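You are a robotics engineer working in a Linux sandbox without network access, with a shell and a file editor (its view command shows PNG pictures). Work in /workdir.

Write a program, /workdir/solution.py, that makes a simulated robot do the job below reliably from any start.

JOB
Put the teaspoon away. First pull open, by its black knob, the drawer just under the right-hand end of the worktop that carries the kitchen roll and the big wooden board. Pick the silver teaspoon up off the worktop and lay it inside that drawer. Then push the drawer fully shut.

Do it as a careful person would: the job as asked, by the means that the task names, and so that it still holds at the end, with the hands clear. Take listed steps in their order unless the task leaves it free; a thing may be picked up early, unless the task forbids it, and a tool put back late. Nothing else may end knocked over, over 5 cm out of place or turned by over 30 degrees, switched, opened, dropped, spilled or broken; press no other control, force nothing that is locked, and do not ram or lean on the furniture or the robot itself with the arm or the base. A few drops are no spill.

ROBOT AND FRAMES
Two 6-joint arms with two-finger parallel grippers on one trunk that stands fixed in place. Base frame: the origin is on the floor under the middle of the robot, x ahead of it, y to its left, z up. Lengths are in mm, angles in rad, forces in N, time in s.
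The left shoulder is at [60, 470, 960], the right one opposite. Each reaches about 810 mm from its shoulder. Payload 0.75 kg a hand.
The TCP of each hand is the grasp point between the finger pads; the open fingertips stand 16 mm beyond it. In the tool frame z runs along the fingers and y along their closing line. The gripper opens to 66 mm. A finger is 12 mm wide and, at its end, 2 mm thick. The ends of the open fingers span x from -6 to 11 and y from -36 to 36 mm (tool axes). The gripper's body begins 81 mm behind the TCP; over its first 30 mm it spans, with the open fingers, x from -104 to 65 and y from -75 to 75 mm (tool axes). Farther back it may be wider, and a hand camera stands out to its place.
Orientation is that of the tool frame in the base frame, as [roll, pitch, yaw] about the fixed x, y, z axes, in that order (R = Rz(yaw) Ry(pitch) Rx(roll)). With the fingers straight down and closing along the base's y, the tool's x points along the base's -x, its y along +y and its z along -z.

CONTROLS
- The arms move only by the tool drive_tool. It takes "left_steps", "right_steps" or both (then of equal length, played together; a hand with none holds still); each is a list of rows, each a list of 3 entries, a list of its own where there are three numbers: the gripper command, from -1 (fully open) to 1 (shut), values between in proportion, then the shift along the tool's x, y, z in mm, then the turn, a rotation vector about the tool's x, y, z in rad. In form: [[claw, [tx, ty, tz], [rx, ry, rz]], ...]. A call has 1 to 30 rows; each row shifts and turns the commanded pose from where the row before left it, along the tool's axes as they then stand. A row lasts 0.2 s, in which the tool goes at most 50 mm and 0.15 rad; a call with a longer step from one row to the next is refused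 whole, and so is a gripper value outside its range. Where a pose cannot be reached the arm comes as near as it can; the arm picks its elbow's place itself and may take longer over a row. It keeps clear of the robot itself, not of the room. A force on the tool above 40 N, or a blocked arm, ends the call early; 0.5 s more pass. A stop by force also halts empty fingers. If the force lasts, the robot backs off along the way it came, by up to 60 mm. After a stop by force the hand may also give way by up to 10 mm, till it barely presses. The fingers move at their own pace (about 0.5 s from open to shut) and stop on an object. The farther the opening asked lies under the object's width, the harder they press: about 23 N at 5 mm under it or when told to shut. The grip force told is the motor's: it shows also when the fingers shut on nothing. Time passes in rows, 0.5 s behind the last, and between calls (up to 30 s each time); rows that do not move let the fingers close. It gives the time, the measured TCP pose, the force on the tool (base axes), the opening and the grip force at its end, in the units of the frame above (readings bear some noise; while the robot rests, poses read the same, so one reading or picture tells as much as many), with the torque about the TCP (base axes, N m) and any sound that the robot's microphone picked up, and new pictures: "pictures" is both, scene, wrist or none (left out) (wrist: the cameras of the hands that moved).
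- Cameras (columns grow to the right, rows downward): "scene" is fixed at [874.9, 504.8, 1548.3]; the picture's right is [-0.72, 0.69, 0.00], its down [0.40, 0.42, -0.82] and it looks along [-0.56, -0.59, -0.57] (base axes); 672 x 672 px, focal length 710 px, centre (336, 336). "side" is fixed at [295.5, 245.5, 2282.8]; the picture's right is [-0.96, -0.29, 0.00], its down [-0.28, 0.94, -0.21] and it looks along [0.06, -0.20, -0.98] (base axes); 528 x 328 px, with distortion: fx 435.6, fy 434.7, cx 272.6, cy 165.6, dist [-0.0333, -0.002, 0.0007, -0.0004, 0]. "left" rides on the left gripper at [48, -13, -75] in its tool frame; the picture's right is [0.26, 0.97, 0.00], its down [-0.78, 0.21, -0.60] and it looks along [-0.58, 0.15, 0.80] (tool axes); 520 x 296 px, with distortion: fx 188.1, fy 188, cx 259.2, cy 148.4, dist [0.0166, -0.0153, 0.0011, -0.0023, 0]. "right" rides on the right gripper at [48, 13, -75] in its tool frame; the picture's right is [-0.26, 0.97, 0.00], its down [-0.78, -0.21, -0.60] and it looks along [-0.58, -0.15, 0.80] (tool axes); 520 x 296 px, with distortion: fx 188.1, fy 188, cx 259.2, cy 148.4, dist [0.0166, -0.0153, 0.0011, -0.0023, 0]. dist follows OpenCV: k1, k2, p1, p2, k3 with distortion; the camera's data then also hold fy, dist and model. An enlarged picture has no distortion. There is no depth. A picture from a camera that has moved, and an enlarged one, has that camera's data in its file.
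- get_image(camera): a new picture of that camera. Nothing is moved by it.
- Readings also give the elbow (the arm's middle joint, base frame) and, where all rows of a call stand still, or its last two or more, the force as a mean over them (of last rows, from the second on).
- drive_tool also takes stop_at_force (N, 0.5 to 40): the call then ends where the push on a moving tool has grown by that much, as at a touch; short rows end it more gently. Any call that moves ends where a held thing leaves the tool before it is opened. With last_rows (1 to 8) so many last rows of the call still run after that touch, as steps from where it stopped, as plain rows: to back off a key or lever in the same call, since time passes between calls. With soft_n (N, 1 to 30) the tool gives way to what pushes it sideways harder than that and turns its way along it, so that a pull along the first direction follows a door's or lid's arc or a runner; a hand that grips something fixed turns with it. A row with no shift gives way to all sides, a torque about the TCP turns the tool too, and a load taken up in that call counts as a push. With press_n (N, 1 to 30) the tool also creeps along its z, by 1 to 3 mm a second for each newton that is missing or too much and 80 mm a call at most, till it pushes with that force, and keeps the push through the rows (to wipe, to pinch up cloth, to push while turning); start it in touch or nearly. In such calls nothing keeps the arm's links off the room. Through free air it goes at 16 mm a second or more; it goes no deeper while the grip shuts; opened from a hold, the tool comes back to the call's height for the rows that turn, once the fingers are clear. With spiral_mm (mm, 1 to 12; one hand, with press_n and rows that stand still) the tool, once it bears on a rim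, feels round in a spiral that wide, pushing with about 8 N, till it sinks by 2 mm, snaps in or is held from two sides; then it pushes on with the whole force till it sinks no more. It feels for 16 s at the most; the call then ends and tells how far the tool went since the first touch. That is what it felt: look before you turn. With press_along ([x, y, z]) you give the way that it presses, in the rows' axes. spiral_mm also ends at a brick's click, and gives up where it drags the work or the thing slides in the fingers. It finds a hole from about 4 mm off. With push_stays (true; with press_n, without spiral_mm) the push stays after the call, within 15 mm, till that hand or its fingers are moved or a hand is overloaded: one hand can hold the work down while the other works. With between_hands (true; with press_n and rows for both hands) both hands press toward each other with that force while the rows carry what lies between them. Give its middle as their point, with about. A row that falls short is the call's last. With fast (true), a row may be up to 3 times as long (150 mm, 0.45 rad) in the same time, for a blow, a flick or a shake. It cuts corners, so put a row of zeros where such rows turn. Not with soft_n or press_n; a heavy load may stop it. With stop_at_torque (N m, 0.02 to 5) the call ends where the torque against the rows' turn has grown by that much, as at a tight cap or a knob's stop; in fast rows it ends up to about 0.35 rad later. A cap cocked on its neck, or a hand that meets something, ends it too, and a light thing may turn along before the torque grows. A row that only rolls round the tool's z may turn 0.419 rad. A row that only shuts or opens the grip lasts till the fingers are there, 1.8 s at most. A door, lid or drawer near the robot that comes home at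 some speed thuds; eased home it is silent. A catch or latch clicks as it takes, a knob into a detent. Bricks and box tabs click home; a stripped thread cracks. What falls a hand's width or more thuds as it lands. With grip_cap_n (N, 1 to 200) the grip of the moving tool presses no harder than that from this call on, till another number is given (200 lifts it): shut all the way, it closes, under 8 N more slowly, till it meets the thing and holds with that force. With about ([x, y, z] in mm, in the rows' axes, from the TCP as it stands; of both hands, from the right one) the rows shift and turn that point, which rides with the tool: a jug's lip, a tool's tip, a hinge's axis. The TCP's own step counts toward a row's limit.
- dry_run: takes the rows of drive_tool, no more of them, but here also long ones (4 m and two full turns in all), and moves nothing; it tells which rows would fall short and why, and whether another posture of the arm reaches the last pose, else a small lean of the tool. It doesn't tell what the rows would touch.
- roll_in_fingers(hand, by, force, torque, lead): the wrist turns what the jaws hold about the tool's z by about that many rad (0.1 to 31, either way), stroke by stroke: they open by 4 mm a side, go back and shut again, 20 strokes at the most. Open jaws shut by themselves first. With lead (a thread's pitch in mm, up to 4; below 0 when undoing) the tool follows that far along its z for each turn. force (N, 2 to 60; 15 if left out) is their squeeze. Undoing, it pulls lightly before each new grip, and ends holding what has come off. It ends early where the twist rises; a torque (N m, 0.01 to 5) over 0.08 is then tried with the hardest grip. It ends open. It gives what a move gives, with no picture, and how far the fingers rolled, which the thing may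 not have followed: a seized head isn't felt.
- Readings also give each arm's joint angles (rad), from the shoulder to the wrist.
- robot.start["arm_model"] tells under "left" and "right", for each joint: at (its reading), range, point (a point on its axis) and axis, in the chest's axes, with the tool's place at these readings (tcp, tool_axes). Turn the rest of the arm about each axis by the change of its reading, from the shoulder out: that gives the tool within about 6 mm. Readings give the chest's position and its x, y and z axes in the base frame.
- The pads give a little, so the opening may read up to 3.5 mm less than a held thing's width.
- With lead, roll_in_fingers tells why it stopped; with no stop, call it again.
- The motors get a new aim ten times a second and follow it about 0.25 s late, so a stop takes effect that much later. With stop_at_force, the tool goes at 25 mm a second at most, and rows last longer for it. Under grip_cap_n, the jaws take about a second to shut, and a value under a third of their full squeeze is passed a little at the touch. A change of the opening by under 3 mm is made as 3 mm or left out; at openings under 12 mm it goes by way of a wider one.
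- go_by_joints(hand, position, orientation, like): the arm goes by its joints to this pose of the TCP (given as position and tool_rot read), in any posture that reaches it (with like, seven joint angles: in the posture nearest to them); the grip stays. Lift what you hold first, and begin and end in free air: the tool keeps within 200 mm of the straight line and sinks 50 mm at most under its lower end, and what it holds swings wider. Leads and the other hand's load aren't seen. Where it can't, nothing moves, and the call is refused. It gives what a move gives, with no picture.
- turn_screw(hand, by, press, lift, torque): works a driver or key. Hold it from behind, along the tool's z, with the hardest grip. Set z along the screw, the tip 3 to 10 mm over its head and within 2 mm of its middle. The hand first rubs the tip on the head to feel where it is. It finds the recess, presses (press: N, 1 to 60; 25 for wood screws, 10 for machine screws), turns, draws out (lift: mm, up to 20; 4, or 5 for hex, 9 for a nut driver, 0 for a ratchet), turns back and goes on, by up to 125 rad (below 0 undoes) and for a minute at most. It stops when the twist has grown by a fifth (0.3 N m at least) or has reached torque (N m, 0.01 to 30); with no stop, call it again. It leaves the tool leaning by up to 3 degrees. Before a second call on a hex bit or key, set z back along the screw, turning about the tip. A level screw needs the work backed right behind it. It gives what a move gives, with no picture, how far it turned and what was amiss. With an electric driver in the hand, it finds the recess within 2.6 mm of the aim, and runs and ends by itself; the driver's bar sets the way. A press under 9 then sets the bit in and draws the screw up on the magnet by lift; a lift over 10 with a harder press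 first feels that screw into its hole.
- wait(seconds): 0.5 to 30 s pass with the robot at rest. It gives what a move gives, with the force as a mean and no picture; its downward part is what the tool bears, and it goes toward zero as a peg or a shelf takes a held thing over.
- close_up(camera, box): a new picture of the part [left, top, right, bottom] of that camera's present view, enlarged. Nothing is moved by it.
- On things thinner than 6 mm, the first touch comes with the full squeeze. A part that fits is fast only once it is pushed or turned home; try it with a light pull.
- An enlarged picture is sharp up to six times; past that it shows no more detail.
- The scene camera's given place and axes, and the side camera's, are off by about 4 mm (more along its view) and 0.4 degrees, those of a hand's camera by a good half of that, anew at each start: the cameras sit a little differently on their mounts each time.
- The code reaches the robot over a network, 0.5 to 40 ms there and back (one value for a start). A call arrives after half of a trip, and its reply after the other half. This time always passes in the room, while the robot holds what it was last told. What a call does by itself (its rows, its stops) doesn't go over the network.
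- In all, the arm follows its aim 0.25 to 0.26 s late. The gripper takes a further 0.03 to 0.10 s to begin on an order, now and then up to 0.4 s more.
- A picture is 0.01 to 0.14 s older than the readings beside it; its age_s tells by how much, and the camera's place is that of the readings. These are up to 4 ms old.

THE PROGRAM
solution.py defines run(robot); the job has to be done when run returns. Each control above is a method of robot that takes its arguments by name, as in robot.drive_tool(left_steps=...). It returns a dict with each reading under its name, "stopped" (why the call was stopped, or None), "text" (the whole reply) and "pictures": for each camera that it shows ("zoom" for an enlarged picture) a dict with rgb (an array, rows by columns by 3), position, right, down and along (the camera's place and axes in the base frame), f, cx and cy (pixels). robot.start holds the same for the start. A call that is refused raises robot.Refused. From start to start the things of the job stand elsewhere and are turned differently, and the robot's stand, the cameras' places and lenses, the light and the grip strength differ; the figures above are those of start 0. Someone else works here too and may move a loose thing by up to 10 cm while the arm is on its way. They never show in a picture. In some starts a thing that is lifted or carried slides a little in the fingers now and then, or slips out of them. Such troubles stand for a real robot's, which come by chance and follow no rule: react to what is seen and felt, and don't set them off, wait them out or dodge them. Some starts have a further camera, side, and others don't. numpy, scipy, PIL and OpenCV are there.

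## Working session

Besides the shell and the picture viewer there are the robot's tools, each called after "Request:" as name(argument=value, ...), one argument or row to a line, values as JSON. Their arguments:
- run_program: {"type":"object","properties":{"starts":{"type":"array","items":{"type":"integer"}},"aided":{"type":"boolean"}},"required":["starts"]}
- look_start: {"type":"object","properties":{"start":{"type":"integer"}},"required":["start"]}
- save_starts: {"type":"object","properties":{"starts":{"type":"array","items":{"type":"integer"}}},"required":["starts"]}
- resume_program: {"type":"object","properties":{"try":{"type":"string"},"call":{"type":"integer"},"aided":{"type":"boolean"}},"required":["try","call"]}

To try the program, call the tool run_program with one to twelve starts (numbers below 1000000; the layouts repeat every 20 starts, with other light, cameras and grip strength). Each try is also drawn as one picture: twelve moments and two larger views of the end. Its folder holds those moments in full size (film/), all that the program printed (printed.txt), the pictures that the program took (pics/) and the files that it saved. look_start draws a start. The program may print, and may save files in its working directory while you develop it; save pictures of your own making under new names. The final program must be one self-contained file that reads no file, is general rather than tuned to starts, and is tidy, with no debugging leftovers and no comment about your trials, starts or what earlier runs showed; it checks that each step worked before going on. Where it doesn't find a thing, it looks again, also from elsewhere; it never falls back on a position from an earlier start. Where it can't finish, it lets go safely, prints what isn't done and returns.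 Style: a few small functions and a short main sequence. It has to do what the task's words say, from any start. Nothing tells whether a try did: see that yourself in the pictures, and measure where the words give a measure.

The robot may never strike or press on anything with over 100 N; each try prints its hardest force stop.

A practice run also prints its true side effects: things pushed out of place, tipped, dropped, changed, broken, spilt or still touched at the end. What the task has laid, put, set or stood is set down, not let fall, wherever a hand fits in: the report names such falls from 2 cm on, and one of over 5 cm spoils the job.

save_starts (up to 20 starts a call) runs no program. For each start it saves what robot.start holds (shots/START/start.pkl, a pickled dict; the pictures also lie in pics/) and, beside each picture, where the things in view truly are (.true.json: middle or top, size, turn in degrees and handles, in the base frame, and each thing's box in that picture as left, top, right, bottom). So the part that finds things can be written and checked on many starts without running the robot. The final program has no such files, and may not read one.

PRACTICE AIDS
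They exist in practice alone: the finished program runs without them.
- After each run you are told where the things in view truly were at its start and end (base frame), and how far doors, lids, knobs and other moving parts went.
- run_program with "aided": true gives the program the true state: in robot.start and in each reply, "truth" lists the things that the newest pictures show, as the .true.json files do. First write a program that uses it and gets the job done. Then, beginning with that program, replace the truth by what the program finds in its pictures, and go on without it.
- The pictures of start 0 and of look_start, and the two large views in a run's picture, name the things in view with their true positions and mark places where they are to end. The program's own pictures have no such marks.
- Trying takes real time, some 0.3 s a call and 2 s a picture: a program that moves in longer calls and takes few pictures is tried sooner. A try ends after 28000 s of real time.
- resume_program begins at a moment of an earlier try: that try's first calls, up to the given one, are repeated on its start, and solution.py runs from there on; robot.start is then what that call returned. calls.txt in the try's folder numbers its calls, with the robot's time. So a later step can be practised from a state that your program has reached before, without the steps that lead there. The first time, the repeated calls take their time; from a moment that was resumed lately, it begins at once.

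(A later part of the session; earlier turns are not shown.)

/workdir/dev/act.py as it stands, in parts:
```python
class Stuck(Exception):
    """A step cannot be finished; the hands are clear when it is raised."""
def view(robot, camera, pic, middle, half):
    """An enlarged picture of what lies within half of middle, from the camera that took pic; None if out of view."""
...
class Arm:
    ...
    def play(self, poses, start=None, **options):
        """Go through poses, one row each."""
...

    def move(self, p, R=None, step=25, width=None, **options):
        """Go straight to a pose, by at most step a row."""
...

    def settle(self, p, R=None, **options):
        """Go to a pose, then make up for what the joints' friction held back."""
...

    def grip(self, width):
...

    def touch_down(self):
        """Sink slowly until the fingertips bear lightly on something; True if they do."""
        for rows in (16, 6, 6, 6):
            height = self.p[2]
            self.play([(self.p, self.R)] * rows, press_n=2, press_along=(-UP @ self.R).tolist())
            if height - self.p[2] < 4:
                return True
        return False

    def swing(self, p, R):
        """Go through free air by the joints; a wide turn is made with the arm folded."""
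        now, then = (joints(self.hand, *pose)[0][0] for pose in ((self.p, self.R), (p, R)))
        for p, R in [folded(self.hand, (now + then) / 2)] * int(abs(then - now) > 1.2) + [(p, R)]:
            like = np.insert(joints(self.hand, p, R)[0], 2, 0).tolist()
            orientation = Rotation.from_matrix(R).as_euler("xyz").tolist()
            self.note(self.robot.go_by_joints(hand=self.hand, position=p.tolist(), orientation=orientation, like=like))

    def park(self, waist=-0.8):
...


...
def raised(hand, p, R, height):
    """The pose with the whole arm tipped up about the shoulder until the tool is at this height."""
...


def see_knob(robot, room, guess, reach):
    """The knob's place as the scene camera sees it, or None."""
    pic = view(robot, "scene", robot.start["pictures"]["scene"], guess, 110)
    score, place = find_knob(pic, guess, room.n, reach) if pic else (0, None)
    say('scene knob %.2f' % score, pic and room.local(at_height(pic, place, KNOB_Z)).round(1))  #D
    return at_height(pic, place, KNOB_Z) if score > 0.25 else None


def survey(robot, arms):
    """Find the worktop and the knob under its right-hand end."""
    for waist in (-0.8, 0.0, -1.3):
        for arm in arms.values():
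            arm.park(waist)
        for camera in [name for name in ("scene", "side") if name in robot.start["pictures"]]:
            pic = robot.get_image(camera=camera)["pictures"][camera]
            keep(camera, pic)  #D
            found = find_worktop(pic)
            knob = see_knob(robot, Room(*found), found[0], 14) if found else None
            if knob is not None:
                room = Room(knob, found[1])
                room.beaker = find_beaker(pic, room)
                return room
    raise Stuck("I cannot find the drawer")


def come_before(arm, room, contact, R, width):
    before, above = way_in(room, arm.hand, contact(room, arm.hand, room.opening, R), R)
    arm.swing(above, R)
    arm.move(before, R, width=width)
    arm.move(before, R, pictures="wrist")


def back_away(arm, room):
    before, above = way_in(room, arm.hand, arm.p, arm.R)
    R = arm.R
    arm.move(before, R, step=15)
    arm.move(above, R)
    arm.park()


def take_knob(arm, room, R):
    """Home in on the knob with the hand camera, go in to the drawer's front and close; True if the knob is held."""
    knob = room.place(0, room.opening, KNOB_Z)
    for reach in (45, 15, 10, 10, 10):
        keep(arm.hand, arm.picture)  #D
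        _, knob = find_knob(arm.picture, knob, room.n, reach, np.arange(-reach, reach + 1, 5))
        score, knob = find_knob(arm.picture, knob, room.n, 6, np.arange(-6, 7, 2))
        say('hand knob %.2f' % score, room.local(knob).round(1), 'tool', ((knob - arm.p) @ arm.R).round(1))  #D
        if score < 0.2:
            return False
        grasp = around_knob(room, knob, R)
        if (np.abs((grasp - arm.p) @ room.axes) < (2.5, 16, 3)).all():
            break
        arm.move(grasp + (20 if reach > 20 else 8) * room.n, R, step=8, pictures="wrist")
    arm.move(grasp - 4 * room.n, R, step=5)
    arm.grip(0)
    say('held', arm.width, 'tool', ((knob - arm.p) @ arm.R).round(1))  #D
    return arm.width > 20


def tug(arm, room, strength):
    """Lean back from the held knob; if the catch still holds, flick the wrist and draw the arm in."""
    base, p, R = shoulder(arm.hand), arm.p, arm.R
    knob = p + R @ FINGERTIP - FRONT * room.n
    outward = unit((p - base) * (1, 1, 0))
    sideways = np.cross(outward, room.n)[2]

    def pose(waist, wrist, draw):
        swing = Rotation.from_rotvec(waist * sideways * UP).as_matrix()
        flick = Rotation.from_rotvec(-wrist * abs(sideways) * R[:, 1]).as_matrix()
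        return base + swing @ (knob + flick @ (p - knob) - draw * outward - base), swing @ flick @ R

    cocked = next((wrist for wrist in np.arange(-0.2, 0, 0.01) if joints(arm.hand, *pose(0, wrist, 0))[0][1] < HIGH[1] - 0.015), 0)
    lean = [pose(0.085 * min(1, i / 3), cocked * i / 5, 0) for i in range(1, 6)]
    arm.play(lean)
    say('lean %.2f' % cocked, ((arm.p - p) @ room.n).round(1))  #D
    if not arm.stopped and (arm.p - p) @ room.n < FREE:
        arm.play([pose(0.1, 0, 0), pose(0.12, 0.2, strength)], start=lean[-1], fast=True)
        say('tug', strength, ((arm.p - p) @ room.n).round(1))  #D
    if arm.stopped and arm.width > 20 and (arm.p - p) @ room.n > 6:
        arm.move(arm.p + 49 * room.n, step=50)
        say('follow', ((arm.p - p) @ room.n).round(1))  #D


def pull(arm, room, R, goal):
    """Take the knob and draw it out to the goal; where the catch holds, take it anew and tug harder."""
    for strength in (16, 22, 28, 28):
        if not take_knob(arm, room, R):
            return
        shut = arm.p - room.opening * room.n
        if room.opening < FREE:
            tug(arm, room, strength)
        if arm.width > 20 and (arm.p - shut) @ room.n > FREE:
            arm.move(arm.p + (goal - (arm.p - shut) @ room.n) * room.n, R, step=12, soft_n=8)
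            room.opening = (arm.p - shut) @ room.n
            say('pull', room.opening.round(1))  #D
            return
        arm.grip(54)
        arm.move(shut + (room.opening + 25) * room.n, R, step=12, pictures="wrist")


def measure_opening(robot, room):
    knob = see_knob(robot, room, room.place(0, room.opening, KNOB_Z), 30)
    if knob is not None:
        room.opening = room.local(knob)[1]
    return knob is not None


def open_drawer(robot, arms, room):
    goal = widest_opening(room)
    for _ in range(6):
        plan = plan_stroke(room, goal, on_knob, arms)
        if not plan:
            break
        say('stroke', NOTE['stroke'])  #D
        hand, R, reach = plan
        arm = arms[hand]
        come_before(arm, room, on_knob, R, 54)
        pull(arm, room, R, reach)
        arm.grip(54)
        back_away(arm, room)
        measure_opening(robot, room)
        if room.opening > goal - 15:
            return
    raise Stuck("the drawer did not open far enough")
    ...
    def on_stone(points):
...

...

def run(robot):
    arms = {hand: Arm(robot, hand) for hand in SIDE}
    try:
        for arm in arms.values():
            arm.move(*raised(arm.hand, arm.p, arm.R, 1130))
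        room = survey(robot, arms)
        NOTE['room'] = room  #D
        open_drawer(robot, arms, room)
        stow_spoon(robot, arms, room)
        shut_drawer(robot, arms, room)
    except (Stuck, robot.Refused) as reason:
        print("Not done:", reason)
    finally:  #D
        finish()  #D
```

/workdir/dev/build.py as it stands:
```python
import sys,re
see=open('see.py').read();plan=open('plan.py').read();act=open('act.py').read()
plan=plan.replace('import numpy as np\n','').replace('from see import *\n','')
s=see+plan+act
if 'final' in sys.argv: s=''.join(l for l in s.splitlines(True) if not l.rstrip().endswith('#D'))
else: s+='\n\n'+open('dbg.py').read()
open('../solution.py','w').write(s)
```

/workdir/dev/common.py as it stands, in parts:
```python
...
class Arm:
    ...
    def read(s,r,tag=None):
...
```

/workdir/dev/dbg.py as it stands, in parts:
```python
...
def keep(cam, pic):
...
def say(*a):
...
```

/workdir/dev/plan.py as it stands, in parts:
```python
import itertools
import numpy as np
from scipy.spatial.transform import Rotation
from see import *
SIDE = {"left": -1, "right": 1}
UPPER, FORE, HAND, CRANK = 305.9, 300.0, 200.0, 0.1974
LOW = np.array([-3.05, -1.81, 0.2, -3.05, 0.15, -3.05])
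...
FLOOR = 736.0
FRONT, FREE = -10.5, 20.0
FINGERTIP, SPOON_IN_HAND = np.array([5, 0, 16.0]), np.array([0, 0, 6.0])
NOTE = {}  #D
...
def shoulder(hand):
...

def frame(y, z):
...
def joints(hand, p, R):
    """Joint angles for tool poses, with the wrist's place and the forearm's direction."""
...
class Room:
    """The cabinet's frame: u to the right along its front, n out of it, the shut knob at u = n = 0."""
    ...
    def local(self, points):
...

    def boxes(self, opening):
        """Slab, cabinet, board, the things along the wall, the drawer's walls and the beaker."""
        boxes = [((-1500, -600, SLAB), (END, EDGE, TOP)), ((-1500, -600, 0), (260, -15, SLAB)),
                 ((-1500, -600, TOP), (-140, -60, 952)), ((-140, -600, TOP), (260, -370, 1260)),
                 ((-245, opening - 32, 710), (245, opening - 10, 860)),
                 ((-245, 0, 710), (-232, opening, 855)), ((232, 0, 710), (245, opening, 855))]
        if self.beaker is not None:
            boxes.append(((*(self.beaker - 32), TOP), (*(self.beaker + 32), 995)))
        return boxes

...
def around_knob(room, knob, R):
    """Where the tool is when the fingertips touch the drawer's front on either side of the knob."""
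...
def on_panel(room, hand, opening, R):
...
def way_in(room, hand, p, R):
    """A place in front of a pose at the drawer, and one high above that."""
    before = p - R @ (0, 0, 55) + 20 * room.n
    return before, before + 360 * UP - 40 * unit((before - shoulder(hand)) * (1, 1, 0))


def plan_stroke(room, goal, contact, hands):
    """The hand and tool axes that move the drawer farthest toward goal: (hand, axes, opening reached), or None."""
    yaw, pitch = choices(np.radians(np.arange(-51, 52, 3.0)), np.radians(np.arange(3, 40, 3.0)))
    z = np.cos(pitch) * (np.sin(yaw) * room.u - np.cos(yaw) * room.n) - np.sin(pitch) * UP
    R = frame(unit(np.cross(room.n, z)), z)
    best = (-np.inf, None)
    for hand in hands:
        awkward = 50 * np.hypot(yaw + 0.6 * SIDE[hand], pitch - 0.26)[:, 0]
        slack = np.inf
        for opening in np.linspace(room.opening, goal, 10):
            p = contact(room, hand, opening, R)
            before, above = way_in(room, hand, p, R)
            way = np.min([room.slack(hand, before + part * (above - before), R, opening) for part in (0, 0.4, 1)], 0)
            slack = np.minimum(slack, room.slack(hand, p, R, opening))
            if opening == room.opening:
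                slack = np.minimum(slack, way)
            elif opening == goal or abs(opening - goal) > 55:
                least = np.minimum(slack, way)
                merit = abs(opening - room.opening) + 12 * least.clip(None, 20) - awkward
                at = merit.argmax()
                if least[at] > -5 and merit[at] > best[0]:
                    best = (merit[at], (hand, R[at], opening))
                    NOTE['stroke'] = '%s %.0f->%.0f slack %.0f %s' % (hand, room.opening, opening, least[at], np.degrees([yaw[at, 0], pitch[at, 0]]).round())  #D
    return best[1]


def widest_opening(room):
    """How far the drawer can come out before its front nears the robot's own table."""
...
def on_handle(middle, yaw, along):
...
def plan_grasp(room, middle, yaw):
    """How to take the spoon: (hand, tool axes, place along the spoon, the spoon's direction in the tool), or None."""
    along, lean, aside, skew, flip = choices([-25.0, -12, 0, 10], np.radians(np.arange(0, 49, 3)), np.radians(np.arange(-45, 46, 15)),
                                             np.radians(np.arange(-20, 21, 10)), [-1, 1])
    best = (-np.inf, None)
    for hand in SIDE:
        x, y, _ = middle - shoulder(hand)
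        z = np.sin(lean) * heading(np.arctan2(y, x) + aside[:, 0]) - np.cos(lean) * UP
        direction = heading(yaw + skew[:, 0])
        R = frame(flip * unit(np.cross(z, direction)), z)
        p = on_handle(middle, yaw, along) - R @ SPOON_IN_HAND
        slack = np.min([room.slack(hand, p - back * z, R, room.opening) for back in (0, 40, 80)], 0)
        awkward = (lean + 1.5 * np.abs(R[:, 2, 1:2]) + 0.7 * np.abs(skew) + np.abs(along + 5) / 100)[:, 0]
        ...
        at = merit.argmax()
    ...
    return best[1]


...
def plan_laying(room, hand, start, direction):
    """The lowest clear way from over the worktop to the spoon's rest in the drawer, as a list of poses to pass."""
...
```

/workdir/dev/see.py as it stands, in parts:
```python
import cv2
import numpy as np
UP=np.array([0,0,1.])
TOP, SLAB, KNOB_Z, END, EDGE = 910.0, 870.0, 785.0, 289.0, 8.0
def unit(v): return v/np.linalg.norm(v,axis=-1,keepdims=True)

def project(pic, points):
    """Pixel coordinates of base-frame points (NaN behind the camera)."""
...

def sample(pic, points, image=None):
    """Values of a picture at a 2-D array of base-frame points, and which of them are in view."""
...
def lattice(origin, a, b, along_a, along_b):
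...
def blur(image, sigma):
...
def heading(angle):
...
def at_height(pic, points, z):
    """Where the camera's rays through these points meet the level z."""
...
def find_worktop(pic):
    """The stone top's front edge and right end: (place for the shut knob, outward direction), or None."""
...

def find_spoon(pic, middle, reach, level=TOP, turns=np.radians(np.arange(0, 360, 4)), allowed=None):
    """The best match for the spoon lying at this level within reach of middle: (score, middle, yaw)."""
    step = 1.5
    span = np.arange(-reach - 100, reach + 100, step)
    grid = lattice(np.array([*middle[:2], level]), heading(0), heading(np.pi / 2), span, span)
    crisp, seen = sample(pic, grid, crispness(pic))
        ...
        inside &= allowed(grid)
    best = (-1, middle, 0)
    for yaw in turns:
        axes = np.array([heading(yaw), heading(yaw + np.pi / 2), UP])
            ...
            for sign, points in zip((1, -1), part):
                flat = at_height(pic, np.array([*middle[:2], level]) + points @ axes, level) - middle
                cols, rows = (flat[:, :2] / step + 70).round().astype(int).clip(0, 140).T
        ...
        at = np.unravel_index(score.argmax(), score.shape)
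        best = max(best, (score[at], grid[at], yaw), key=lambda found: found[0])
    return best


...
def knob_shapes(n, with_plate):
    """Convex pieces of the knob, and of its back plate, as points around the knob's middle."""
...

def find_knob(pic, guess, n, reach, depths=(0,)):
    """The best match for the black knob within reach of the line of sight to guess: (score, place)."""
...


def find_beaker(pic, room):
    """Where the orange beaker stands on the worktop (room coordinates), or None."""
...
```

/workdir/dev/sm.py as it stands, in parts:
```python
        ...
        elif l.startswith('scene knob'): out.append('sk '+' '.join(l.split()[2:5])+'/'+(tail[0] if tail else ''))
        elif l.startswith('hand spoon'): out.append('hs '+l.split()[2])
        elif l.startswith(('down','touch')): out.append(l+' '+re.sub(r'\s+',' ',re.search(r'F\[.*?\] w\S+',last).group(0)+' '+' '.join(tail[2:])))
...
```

```bash
cd /workdir/dev; cp act.py act_v1.py; cp see.py see_v1.py; cp plan.py plan_v1.py; python3 - <<'E'
s=open('see.py').read()
a=s.index('def find_knob(');b=s.index('def find_beaker')
s=s[:a]+'''def find_knob(pic, guess, n, reach, depths=(0,), rolls=(0,)):
    """The best match for the black knob within reach of the line of sight to guess: (score, place)."""
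    step, half = 0.6, 130
    eye = pic["position"]
    sight, distance = unit(guess - eye), np.linalg.norm(guess - eye)
    a = unit(np.cross(sight, UP))
    b = np.cross(sight, a)
    span = step * np.arange(-half - reach // step, half + reach // step + 1)
    grid = lattice(guess, a, b, span, span)
    rgb, seen = sample(pic, grid)
    if not seen.any():
        return 0, guess
    red = (rgb[..., 0] - rgb[..., 2]).clip(0)
    dark = np.where(seen, 1 / (1 + (red / (0.3 * np.percentile(red[seen], 75) + 1)) ** 2), 0.5).astype(np.float32)
    pieces, matches = knob_shapes(n, len(depths) > 1), []
    for depth, roll in itertools.product(depths, rolls):
        shape, axes = np.zeros((2 * half + 1,) * 2, np.uint8), Rotation.from_rotvec(roll * sight).as_matrix() @ np.c_[a, b]
        for piece in pieces:
            rays = piece + (distance + depth) * sight
            flat = rays @ axes * distance / (rays @ sight)[:, None] / step + half
            cv2.fillConvexPoly(shape, cv2.convexHull(np.int32(flat * 16)), 1, shift=4)
        kernel = blur(shape, 1) - blur(shape, 6)
        score = cv2.matchTemplate(dark, 2 * kernel / np.abs(kernel).sum(), cv2.TM_CCORR)
        row, col = np.unravel_index(score.argmax(), score.shape)
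        matches.append((score.max(), eye + (distance + depth) * unit(grid[row + half, col + half] - eye)))
    return best_of(matches)


'''+s[b:]
s=s.replace('import cv2\nimport numpy as np\n','import itertools\n\nimport cv2\nimport numpy as np\nfrom scipy.spatial.transform import Rotation\n')
s=s.replace('def project(','''
def best_of(matches):
    return max(matches, key=lambda match: match[0])


def project(''',1)
s=s.replace("def find_spoon(pic, middle, reach, level=TOP, turns=np.radians(np.arange(0, 360, 4)), allowed=None):\n    \"\"\"The best match for the spoon lying at this level within reach of middle: (score, middle, yaw).\"\"\"\n    step = 1.5",
"def find_spoon(pic, middle, reach, turns=np.radians(np.arange(0, 360, 4)), allowed=None):\n    \"\"\"The best match for the spoon lying level with middle and within reach of it: (score, middle, yaw).\"\"\"\n    step = 1.5")
s=s.replace("lattice(np.array([*middle[:2], level]), heading(0)","lattice(middle, heading(0)").replace("at_height(pic, np.array([*middle[:2], level]) + points @ axes, level)","at_height(pic, middle + points @ axes, middle[2])")
s=s.replace("    best = (-1, middle, 0)\n","    matches = []\n").replace("        best = max(best, (score[at], grid[at], yaw), key=lambda found: found[0])\n    return best\n","        matches.append((score[at], grid[at], yaw))\n    return best_of(matches)\n")
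open('see.py','w').write(s)

s=open('plan.py').read()
s=s.replace("import itertools\nimport numpy as np\nfrom scipy.spatial.transform import Rotation\n","import numpy as np\n")
s=s.replace("before = p - R @ (0, 0, 55) + 20 * room.n","before = p + R @ (10, 0, -85)")
s=s.replace("((-245, 0, 710), (-232, opening, 855)),","((-245, 0, 710), (245, opening - 10, FLOOR)), ((-245, 0, 710), (-232, opening, 855)),")
s=s.replace('''    def boxes(self, opening):''','''    def on_stone(self, points):
        u, n, _ = np.moveaxis(self.local(points), -1, 0)
        return (u > -130) & (u < END) & (n > -370) & (n < EDGE)

    def boxes(self, opening):''')
s=s.replace('''        slack = np.inf
        for opening in np.linspace''','''        awkward += 600 * (0.4 - joints(hand, contact(room, hand, room.opening, R), R)[0][:, 4]).clip(0)
        slack = np.inf
        for opening in np.linspace''')
s=s.replace("for back in (0, 40, 80)], 0)","for back in (0, 40, 80, 130)], 0)")
s+='''

def lookout(hand, aim):
    """A pose above the worktop from which the hand camera overlooks the place aim."""
    ahead = unit((aim - shoulder(hand)) * (1, 1, 0))
    return shoulder(hand) + 450 * ahead + 170 * UP, frame(np.cross(UP, ahead), unit(0.25 * ahead - UP))
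'''
open('plan.py','w').write(s)

s=open('act.py').read()
a=s.index('    def touch_down');b=s.index('    def swing')
s=s[:a]+'''    def press(self, way, force, rows):
        """Creep along a way, for so many rows, until the tool bears on something with this force."""
        self.play([(self.p, self.R)] * rows, press_n=force, press_along=(way @ self.R).tolist())

    def touch_down(self, level):
        """Sink until the tool bears lightly on something; True if that is at about this height."""
        last = np.inf
        while last - self.p[2] > 3 and self.p[2] > level - 20:
            last = self.p[2]
            self.press(-UP, 3, int(np.clip((last - level) / 2, 6, 30)))
        return abs(self.p[2] - level) < 15

'''+s[b:]
a=s.index('def see_knob')
s=s[:a]+'''def see_knob(robot, room, guess, reach):
    """The knob's place as the scene camera sees it, or None."""
    pic = view(robot, "scene", robot.start["pictures"]["scene"], guess, 110)
    score, place = find_knob(pic, guess, room.n, reach) if pic else (0, None)
    say('scene knob %.2f' % score, pic and room.local(at_height(pic, place, KNOB_Z)).round(1))  #D
    return at_height(pic, place, KNOB_Z) if score > 0.25 else None


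def survey(robot, arms):
    """Find the worktop and the knob under its right-hand end."""
    for waist in (-0.8, 0.0, -1.3):
        for arm in arms.values():
            arm.park(waist)
        for camera in [name for name in ("scene", "side") if name in robot.start["pictures"]]:
            pic = robot.get_image(camera=camera)["pictures"][camera]
            keep(camera, pic)  #D
            found = find_worktop(pic)
            knob = see_knob(robot, Room(*found), found[0], 14) if found else None
            if knob is not None:
                room = Room(knob, found[1])
                room.beaker = find_beaker(pic, room)
                return room
    raise Stuck("I cannot find the drawer")


def measure_opening(robot, room):
    """Update the opening from the knob's place along its track; True if the knob was seen."""
    for opening in sorted([room.opening, *range(0, 321, 40)], key=lambda opening: abs(opening - room.opening)):
        knob = see_knob(robot, room, room.place(0, opening, KNOB_Z), 25)
        if knob is not None and abs(room.local(knob)[0]) < 10:
            room.opening = room.local(knob)[1]
            return True
    return False


def come_before(arm, room, contact, R, width):
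    before, above = way_in(room, arm.hand, contact(room, arm.hand, room.opening, R), R)
    arm.swing(above, R)
    arm.move(before, R, width=width)
    arm.move(before, R, pictures="wrist")


def back_away(arm, room):
    before, above = way_in(room, arm.hand, arm.p, arm.R)
    R = arm.R
    arm.move(before, R, step=15)
    arm.move(above, R)
    arm.park()


def look_at_knob(arm, room, guess, reach):
    """The knob's place as the hand camera sees it, or None."""
    keep(arm.hand, arm.picture)  #D
    for reach, step in ((reach, 6), (6, 2)):
        score, guess = find_knob(arm.picture, guess, room.n, reach, np.arange(-reach, reach + 1, step), np.linspace(-0.11, 0.11, 5))
    say('hand knob %.2f' % score, room.local(guess).round(1), 'tool', ((guess - arm.p) @ arm.R).round(1))  #D
    return guess if score > 0.28 else None


def take_knob(arm, room, R):
    """Home in on the knob with the hand camera, touch the drawer's front and close; True if the knob is held."""
    knob, sightings = room.place(0, room.opening, KNOB_Z), 0
    for _ in range(6):
        seen = look_at_knob(arm, room, knob, 18 if sightings else 54)
        if seen is None:
            arm.move(arm.p + R @ (10, 0, -20), R, step=8, pictures="wrist")
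            continue
        knob, sightings = seen, sightings + 1
        grasp = around_knob(room, knob, R)
        if (np.abs((grasp - arm.p) @ room.axes) < (2.5, 22, 3)).all() or sightings == 5:
            break
        arm.move(grasp + (30 if sightings == 1 else 16) * room.n, R, step=8, pictures="wrist")
    if seen is None:
        return False
    arm.press(-room.n, 5, int(np.clip((arm.p - grasp) @ room.n / 2.5 + 3, 4, 16)))
    arm.grip(0)
    say('held', arm.width, 'tool', ((knob - arm.p) @ arm.R).round(1))  #D
    return holds_knob(arm)


def holds_knob(arm):
    return 20 < arm.width < 34


'''+s[s.index('def tug('):s.index('def pull(')].replace("pose(0.12, 0.2, strength)","pose(0.12, 0.2, strength - 20 * outward @ room.n)").replace("arm.width > 20","holds_knob(arm)")+'''def pull(arm, room, R, goal):
    """Take the knob and draw it out to the goal; where the catch holds, take it anew and tug harder."""
    for strength in (12, 18, 24, 24):
        if not take_knob(arm, room, R):
            return
        shut = arm.p - room.opening * room.n
        if room.opening < FREE:
            tug(arm, room, strength)
        if holds_knob(arm) and (arm.p - shut) @ room.n > FREE:
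            arm.move(arm.p + (goal - (arm.p - shut) @ room.n) * room.n, R, step=12, soft_n=8)
            room.opening = (arm.p - shut) @ room.n
            say('pull', room.opening.round(1))  #D
            return
        arm.grip(54)
        arm.move(shut + (room.opening + 35) * room.n, R, step=12, pictures="wrist")


def strokes(room, goal, contact):
    """Plans for one stroke after another; a hand that got nowhere gives way to the other."""
    hands = set(SIDE)
    for _ in range(6):
        plan = plan_stroke(room, goal, contact, hands) or plan_stroke(room, goal, contact, SIDE)
        if not plan:
            return
        say('stroke', NOTE['stroke'])  #D
        opening = room.opening
        yield plan
        hands = set(SIDE) - ({plan[0]} if abs(room.opening - opening) < FREE else set())


def open_drawer(robot, arms, room):
    goal = widest_opening(room)
    for hand, R, reach in strokes(room, goal, on_knob):
        arm = arms[hand]
        come_before(arm, room, on_knob, R, 54)
        pull(arm, room, R, reach)
        arm.grip(54)
        back_away(arm, room)
        measure_opening(robot, room)
        if room.opening > min(goal - 15, 255):
            return
    if room.opening < 215:
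        raise Stuck("the drawer did not open far enough")


def see_spoon(robot, arms, room, camera):
    """The spoon's middle and yaw on the worktop as this camera sees it, or None."""
    if camera in arms:
        arms[camera].swing(*lookout(camera, room.place(60, -130, TOP)))
    pic = robot.get_image(camera=camera)["pictures"][camera]
    keep(camera, pic)  #D
    best = (0, None, None)
    for u, n in ((-20, -90), (180, -90), (-20, -280), (180, -280)):
        zoomed = best[0] < 0.65 and view(robot, camera, pic, room.place(u, n, TOP), 190)
        if zoomed:
            best = best_of([best, find_spoon(zoomed, room.place(u, n, TOP), 145, allowed=room.on_stone)])
    if camera in arms:
        arms[camera].park()
    else:
        room.beaker = find_beaker(pic, room)
    say(camera, 'spoon %.2f' % best[0], room.local(best[1]).round()[:2], np.degrees(best[2]).round())  #D
    return best[1:] if best[0] > 0.4 else None


def see_in_drawer(robot, room, around, reach):
    """The spoon's middle and yaw on the drawer's floor, within reach of a place, or None."""
    around = np.r_[around[:2], FLOOR]
    pic = view(robot, "scene", robot.start["pictures"]["scene"], around, reach + 90)
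    score, *found = find_spoon(pic, around, reach) if pic else (0,)
    say('drawer spoon %.2f' % score, room.local(found[0]).round()[:2], np.degrees(found[1]).round())  #D
    return found if score > 0.4 else None


def look_at_spoon(arm, middle, yaw, reach):
    """The spoon's middle and yaw from the hand camera, or None if it is not about there."""
    pic = view(arm.robot, arm.hand, arm.picture, middle, 110)
    score, *found = find_spoon(pic, middle, reach, yaw + np.radians(np.arange(-12, 13, 2))) if pic else (0,)
    say('hand spoon %.2f' % score, (found[0] - middle).round(1), np.degrees(found[1] - yaw).round(), 'tool', ((found[0] - arm.p) @ arm.R).round(1))  #D
    return found if score > 0.3 else None


def pick_spoon(arm, middle, yaw, R, along):
    """Home in on the handle, touch down around it, close and lift; True if the spoon is held."""
    def hover(back):
        return on_handle(middle, yaw, along) - R @ (SPOON_IN_HAND + (0, 0, back))

    arm.swing(*raised(arm.hand, hover(130), R, 1130))
    arm.move(hover(80), R, width=66)
    for back, reach in ((70, 45), (35, 18)):
        arm.move(hover(back), R, step=12, pictures="wrist")
        found = look_at_spoon(arm, middle, yaw, reach)
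        if not found:
            return False
        middle, yaw = found
    arm.settle(hover(0) + 18 * UP, R, width=32)
    if not arm.touch_down(hover(0)[2]):
        return False
    say('down', ((on_handle(middle, yaw, along) - arm.p) @ arm.R).round(1))  #D
    arm.move(arm.p + R[:, 2] * 13 * abs(R[2, 1]), width=0)
    arm.grip(0)
    return carry(arm, [(arm.p + 30 * UP, R)])


def carry(arm, way):
    """Take the spoon through these poses; False as soon as it has left the fingers."""
    for pose in way:
        if arm.width > 0.7:
            arm.settle(*pose)
    return arm.width > 0.7


def lay_spoon(arm, room, direction):
    """Set the held spoon down in the drawer, or else back where it was; True if it lies in the drawer."""
    start = arm.p, arm.R
    *way, (rest, R) = plan_laying(room, arm.hand, start, direction)
    say('lay', NOTE['lay'])  #D
    carry(arm, way)
    for shift in np.outer((0, 20, -20), room.n):
        if not carry(arm, [(way[-1][0] + shift, R)] * int(shift.any()) + [(rest + shift + 25 * UP, R)]):
            return False
        if arm.touch_down(rest[2]):
            say('touch', ((arm.p - rest) @ room.axes).round(1))  #D
            return arm.width > 0.7
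    carry(arm, way[::-1] + [start])
    arm.touch_down(start[0][2] - 30)
    return False


def let_go(arm):
    """Open the fingers, rise clear of drawer and worktop, and park."""
    arm.grip(max(30, arm.width))
    arm.move(np.r_[arm.p[:2], max(arm.p[2] + 40, TOP + 70)], step=10)
    arm.move(*raised(arm.hand, arm.p, arm.R, 1130))
    arm.park()


def stow_spoon(robot, arms, room):
    nearer = min(SIDE, key=lambda hand: np.linalg.norm(room.place(60, -130, TOP) - shoulder(hand)))
    trouble = "I cannot find the spoon"
    for camera in CAMS or ("scene", "scene", nearer, "side", "scene", nearer, "scene"):
        found = camera in robot.start["pictures"] and see_spoon(robot, arms, room, camera)
        plan = found and plan_grasp(room, *found)
        if not plan:
            trouble = "I cannot reach the spoon" if found else trouble
            continue
        say('grasp', NOTE['grasp'])  #D
        hand, R, along, direction = plan
        arm, trouble = arms[hand], "I could not bring the spoon into the drawer"
        laid = pick_spoon(arm, *found, R, along) and lay_spoon(arm, room, direction)
        place = arm.p
        let_go(arm)
        if laid and see_in_drawer(robot, room, place, 45):
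            see_in_drawer(robot, room, room.place(-90, room.opening - 221, 0), 70)  #D
            return
    raise Stuck(trouble)


def shut_drawer(robot, arms, room):
    for hand, R, reach in strokes(room, 0, on_panel):
        arm = arms[hand]
        come_before(arm, room, on_panel, R, 0)
        arm.move(on_panel(room, hand, room.opening + 15, R), R, step=12)
        arm.move(on_panel(room, hand, max(reach, 30), R), R, step=12)
        if not reach:
            arm.move(on_panel(room, hand, -35, R), R, step=4, stop_at_force=25)
        room.opening = reach
        back_away(arm, room)
        if measure_opening(robot, room) and room.opening < 1.5:
            return
    raise Stuck("the drawer is not fully shut")


'''+s[s.index('def run('):]+'CAMS = None  #D\n'
s=s.replace("CAMS or ","(CAMS or ").replace('nearer, "scene"):\n        found','nearer, "scene")):\n        found')
open('act.py','w').write(s)
E
sed -i "s/elif l.startswith('hand spoon'): out.append('hs '+l.split()\[2\])/elif l.startswith('hand spoon'): out.append('hs '+l[11:].split('tool')[0])/" sm.py
python3 build.py; python3 t21.py 2>&1 | head -9
```

```text
0 | right 0->158 slack 20 [-39.  18.] | left 158->285 slack 31 [33. 15.] | left 285->63 slack 21 [ 9. 27.] | right 63->0 slack 20 [-33.  18.] | 6.4s
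2 | right 0->285 slack 21 [-24.  21.] | right 285->0 slack 8 [ 3. 39.] | 3.1s
3 | left 0->285 slack 20 [33. 18.] | left 285->0 slack 22 [18. 21.] | 3.0s
5 | right 0->127 slack 20 [-39.  18.] | left 127->285 slack 31 [33. 15.] | left 285->63 slack 22 [27. 15.] | right 63->0 slack 21 [-24.  21.] | 6.0s
7 | right 0->285 slack 18 [-27.  21.] | left 285->158 slack 21 [12. 24.] | right 158->0 slack 21 [-24.  21.] | 4.4s
9 | right 0->95 slack 11 [-45.  18.] | left 95->285 slack 27 [30. 18.] | left 285->95 slack 20 [18. 24.] | right 95->0 slack 20 [-33.  18.] | 6.1s
12 | right 0->136 slack 18 [-27.  21.] | left 136->245 slack 31 [33. 15.] | left 245->0 slack 19 [ 6. 27.] | 4.7s
14 | right 0->190 slack 18 [-27.  21.] | left 190->285 slack 31 [33. 15.] | left 285->63 slack 24 [15. 24.] | right 63->0 slack 21 [-24.  21.] | 5.9s
18 | right 0->222 slack 20 [-15.  21.] | left 222->285 slack 31 [33. 15.] | left 285->127 slack 24 [24. 18.] | right 127->0 slack 18 [ 3. 33.] | 5.9s
```

Request:
run_program(
  starts=[5],
  aided=true,
)

```text
start 5: the program ran to its end; ended at 192 s after 115 calls; force stops 1, the hardest at 40 N; side effects: none; picture: runs/033_start5/film.png
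truly, at the start (base frame, mm): cutlery drawer middle [710.0, -236.0, 763.0], slid to 0.0 (shut 0.0, open 410.0); teaspoon middle [612.0, -203.0, 917.0], turned -77.0 degrees; magnetic planner middle [-75.0, -952.0, 1070.0], turned 135.0 degrees
truly, at the end (base frame, mm): cutlery drawer middle [710.0, -236.0, 763.0], slid to 0.0 (shut 0.0, open 410.0); teaspoon middle [625.0, -248.0, 743.0], turned 29.0 degrees; toddler beaker middle [508.0, -339.0, 953.0], turned -135.0 degrees; magnetic planner middle [-75.0, -952.0, 1070.0], turned 135.0 degrees
truly, parts that move: cutlery drawer slides from 0 (shut) to 410 (open) mm: 0 at the start, 0 to 270.2 on the way, 0 at the end; cereal cupboard door turns from 0 (shut) to 100 (open) degrees: 0 at the start, 0 to 0 on the way, 0 at the end
```

```bash
cd /workdir/dev; python3 sm.py 033
```

```text
033_start5 sk 0.46 [2.8 -2.1/0.0 | right 0->122 slack 20 [-33 18] | hk 48 28 42 45 46 | w27.1 [-0.8 -2.5 9.8] | lean -0.07 31.1/31.0 | !F 40 N | pull 30.8/31.0 | sk 0.58 [0.6 30.5/31.2 | left 31->274 slack 19 [27 15] | hk 29 45 48 | w27.1 [3.3 2.4 9.4] | pull 267.0/269.6 | sk 0.16 [28.1 259.5/270.1 | sk 0.16 [28.8 259.9/270.1 | sk 0.16 [27.7 259.4/270.1 | sk 0.07 [30 309.1/270.1 | sk 0.05 [-23.1 224/270.1 | sk 0.01 [6.1 168.1/270.1 | sk 0.00 [-24.5 110.3/270.1 | sk 0.00 [-1.2 86.8/270.1 | sk 0.07 [-33 32.8/270.1 | sk 0.15 [9.2 -25.8/270.1 | scene spoon 0.80 [46 -122] 284.0 | grasp right along 0 slack 31 [18 30 0 14 -12] | hs 0.72 [8 6.5 0 ] 2.0  | hs 0.21 [14 -8.5 0 ] 10.0  | scene spoon 0.77 [78 -196] 284.0 | grasp right along -25 slack 25 [18 -30 0 16 8] | hs 0.72 [18.5 -5.5 0 ] 2.0  | hs 0.72 [-2.5 9.5 0 ] 0.0  | down [-0.8 -4.3 13 ] F[-1 -2 6.] w32.1 [ 65 -202 917.] -77.0 0 | lay u 80 turn 180 slack 39 | h 80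 in 80 turned 2 slack 18 rot 2.1 | touch [-1.2 0.1 6.2] F[ 3 -1 9.] w1.3 [ 52 120 746.] 32.0 83 | drawer spoon 0.84 [64 111] 28.0 | drawer spoon 0.61 [-90 58] 252.0 | left 267->59 slack 21 [30 18] | sk 0.60 [0.3 67.6/67.9 | right 68->0 slack 20 [-18 24] | sk 0.47 [-0 0/0.0 
```

Request:
run_program(
  starts=[6,13,14,15,16,17,18,19],
  aided=true,
)

```text
start 6: the program ran to its end; ended at 175 s after 97 calls; force stops 1, the hardest at 40 N; side effects: none; picture: runs/034_start6/film.png
truly, at the start (base frame, mm): cutlery drawer middle [710.0, -236.0, 763.0], slid to 0.0 (shut 0.0, open 410.0); teaspoon middle [607.0, -92.0, 917.0], turned 160.0 degrees
truly, at the end (base frame, mm): cutlery drawer middle [710.0, -236.0, 763.0], slid to -0.0 (shut 0.0, open 410.0); teaspoon middle [598.0, -227.0, 743.0], turned -147.0 degrees; magnetic planner middle [-75.0, -952.0, 1070.0], turned 135.0 degrees
truly, parts that move: cutlery drawer slides from 0 (shut) to 410 (open) mm: 0 at the start, 0 to 275.7 on the way, -0 at the end; cereal cupboard door turns from 0 (shut) to 100 (open) degrees: 0 at the start, 0 to 0 on the way, 0 at the end

start 13: the program ran to its end; ended at 179 s after 95 calls; force stops 0; side effects: none; picture: runs/034_start13/film.png
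truly, at the start (base frame, mm): cutlery drawer middle [710.0, -236.0, 763.0], slid to 0.0 (shut 0.0, open 410.0); teaspoon middle [679.0, -269.0, 917.0], turned -90.0 degrees; toddler beaker middle [639.0, -469.0, 953.0], turned -135.0 degrees
truly, at the end (base frame, mm): cutlery drawer middle [710.0, -236.0, 763.0], slid to 0.0 (shut 0.0, open 410.0); teaspoon middle [577.0, -297.0, 743.0], turned 25.0 degrees; magnetic planner middle [-76.0, -952.0, 1070.0], turned 135.0 degrees
truly, parts that move: cutlery drawer slides from 0 (shut) to 410 (open) mm: 0 at the start, 0 to 276.6 on the way, 0 at the end; cereal cupboard door turns from 0 (shut) to 100 (open) degrees: 0 at the start, 0 to 0 on the way, 0 at the end

start 14: the program ran to its end; ended at 196 s after 111 calls; force stops 1, the hardest at 40 N; side effects: none; picture: runs/034_start14/film.png
truly, at the start (base frame, mm): cutlery drawer middle [710.0, -307.0, 763.0], slid to 0.0 (shut 0.0, open 410.0); teaspoon middle [659.0, -270.0, 917.0], turned -102.0 degrees; toddler beaker middle [517.0, -418.0, 953.0], turned -135.0 degrees
truly, at the end (base frame, mm): cutlery drawer middle [710.0, -307.0, 763.0], slid to 0.0 (shut 0.0, open 410.0); teaspoon middle [614.0, -323.0, 743.0], turned -124.0 degrees; far1 drawer top [761.0, -358.0, 736.0], turned -135.0 degrees; toddler beaker middle [517.0, -418.0, 953.0], turned -135.0 degrees
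truly, parts that move: cutlery drawer slides from 0 (shut) to 410 (open) mm: 0 at the start, 0 to 274.5 on the way, 0 at the end; cereal cupboard door turns from 0 (shut) to 100 (open) degrees: 0 at the start, 0 to 0 on the way, 0 at the end

start 15: the program ran to its end; ended at 179 s after 97 calls; force stops 0; side effects: none; picture: runs/034_start15/film.png
truly, at the start (base frame, mm): cutlery drawer middle [710.0, -307.0, 763.0], slid to 0.0 (shut 0.0, open 410.0); teaspoon middle [617.0, -185.0, 917.0], turned 139.0 degrees; magnetic planner middle [-76.0, -1023.0, 1070.0], turned 135.0 degrees
truly, at the end (base frame, mm): cutlery drawer middle [710.0, -307.0, 763.0], slid to 0.0 (shut 0.0, open 410.0); teaspoon middle [661.0, -263.0, 743.0], turned -162.0 degrees; far1 drawer top [761.0, -358.0, 736.0], turned -135.0 degrees; toddler beaker middle [570.0, -420.0, 953.0], turned -135.0 degrees
truly, parts that move: cutlery drawer slides from 0 (shut) to 410 (open) mm: 0 at the start, 0 to 274.9 on the way, 0 at the end; cereal cupboard door turns from 0 (shut) to 100 (open) degrees: 0 at the start, 0 to 0 on the way, 0 at the end; utensil drawer slides from 0 (shut) to 410 (open) mm: 0 at the start, 0 to 0 on the way, 0 at the end

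start 16: the program ran to its end; ended at 151 s after 86 calls; force stops 1, the hardest at 84 N; side effects: none; picture: runs/034_start16/film.png
truly, at the start (base frame, mm): cutlery drawer middle [675.0, -272.0, 763.0], slid to 0.0 (shut 0.0, open 410.0); teaspoon middle [540.0, -194.0, 917.0], turned -80.0 degrees; toddler beaker middle [579.0, -480.0, 953.0], turned -135.0 degrees
truly, at the end (base frame, mm): cutlery drawer middle [675.0, -272.0, 763.0], slid to 0.0 (shut 0.0, open 410.0); teaspoon middle [528.0, -276.0, 743.0], turned -136.0 degrees; far1 drawer top [725.0, -322.0, 736.0], turned -135.0 degrees; toddler beaker middle [579.0, -480.0, 953.0], turned -135.0 degrees
truly, parts that move: cutlery drawer slides from 0 (shut) to 410 (open) mm: 0 at the start, 0 to 225.3 on the way, 0 at the end; cereal cupboard door turns from 0 (shut) to 100 (open) degrees: 0 at the start, 0 to 0 on the way, 0 at the end; utensil drawer slides from 0 (shut) to 410 (open) mm: 0 at the start, 0 to 0 on the way, 0 at the end

start 17: the program ran to its end; ended at 172 s after 93 calls; force stops 1, the hardest at 40 N; side effects: none; picture: runs/034_start17/film.png
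truly, at the start (base frame, mm): cutlery drawer middle [710.0, -236.0, 763.0], slid to 0.0 (shut 0.0, open 410.0); teaspoon middle [672.0, -230.0, 917.0], turned -31.0 degrees; magnetic planner middle [-76.0, -952.0, 1070.0], turned 135.0 degrees
truly, at the end (base frame, mm): cutlery drawer middle [710.0, -236.0, 763.0], slid to 0.0 (shut 0.0, open 410.0); teaspoon middle [671.0, -228.0, 743.0], turned 30.0 degrees; magnetic planner middle [-76.0, -952.0, 1070.0], turned 135.0 degrees
truly, parts that move: cutlery drawer slides from 0 (shut) to 410 (open) mm: 0 at the start, 0 to 277.3 on the way, 0 at the end; cereal cupboard door turns from 0 (shut) to 100 (open) degrees: 0 at the start, 0 to 0 on the way, 0 at the end

start 18: the program ran to its end; ended at 245 s after 162 calls; force stops 0; side effects: none; picture: runs/034_start18/film.png
truly, at the start (base frame, mm): cutlery drawer middle [710.0, -378.0, 763.0], slid to 0.0 (shut 0.0, open 410.0); teaspoon middle [598.0, -494.0, 917.0], turned 37.0 degrees; toddler beaker middle [637.0, -609.0, 953.0], turned -135.0 degrees
truly, at the end (base frame, mm): cutlery drawer middle [518.0, -186.0, 763.0], slid to 271.1 (shut 0.0, open 410.0); teaspoon middle [387.0, -193.0, 743.0], turned 62.0 degrees; far1 drawer top [569.0, -237.0, 736.0], turned -135.0 degrees
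truly, parts that move: cutlery drawer slides from 0 (shut) to 410 (open) mm: 0 at the start, 0 to 271.1 on the way, 271.1 at the end; cereal cupboard door turns from 0 (shut) to 100 (open) degrees: 0 at the start, 0 to 0 on the way, 0 at the end
Not done: I could not bring the spoon into the drawer

start 19: the program ran to its end; ended at 175 s after 93 calls; force stops 1, the hardest at 40 N; side effects: none; picture: runs/034_start19/film.png
truly, at the start (base frame, mm): cutlery drawer middle [710.0, -236.0, 763.0], slid to 0.0 (shut 0.0, open 410.0); teaspoon middle [598.0, -81.0, 917.0], turned 28.0 degrees
truly, at the end (base frame, mm): cutlery drawer middle [710.0, -236.0, 763.0], slid to 0.0 (shut 0.0, open 410.0); teaspoon middle [617.0, -257.0, 743.0], turned 45.0 degrees
truly, parts that move: cutlery drawer slides from 0 (shut) to 410 (open) mm: 0 at the start, 0 to 274.6 on the way, 0 at the end; cereal cupboard door turns from 0 (shut) to 100 (open) degrees: 0 at the start, 0 to 0 on the way, 0 at the end
```

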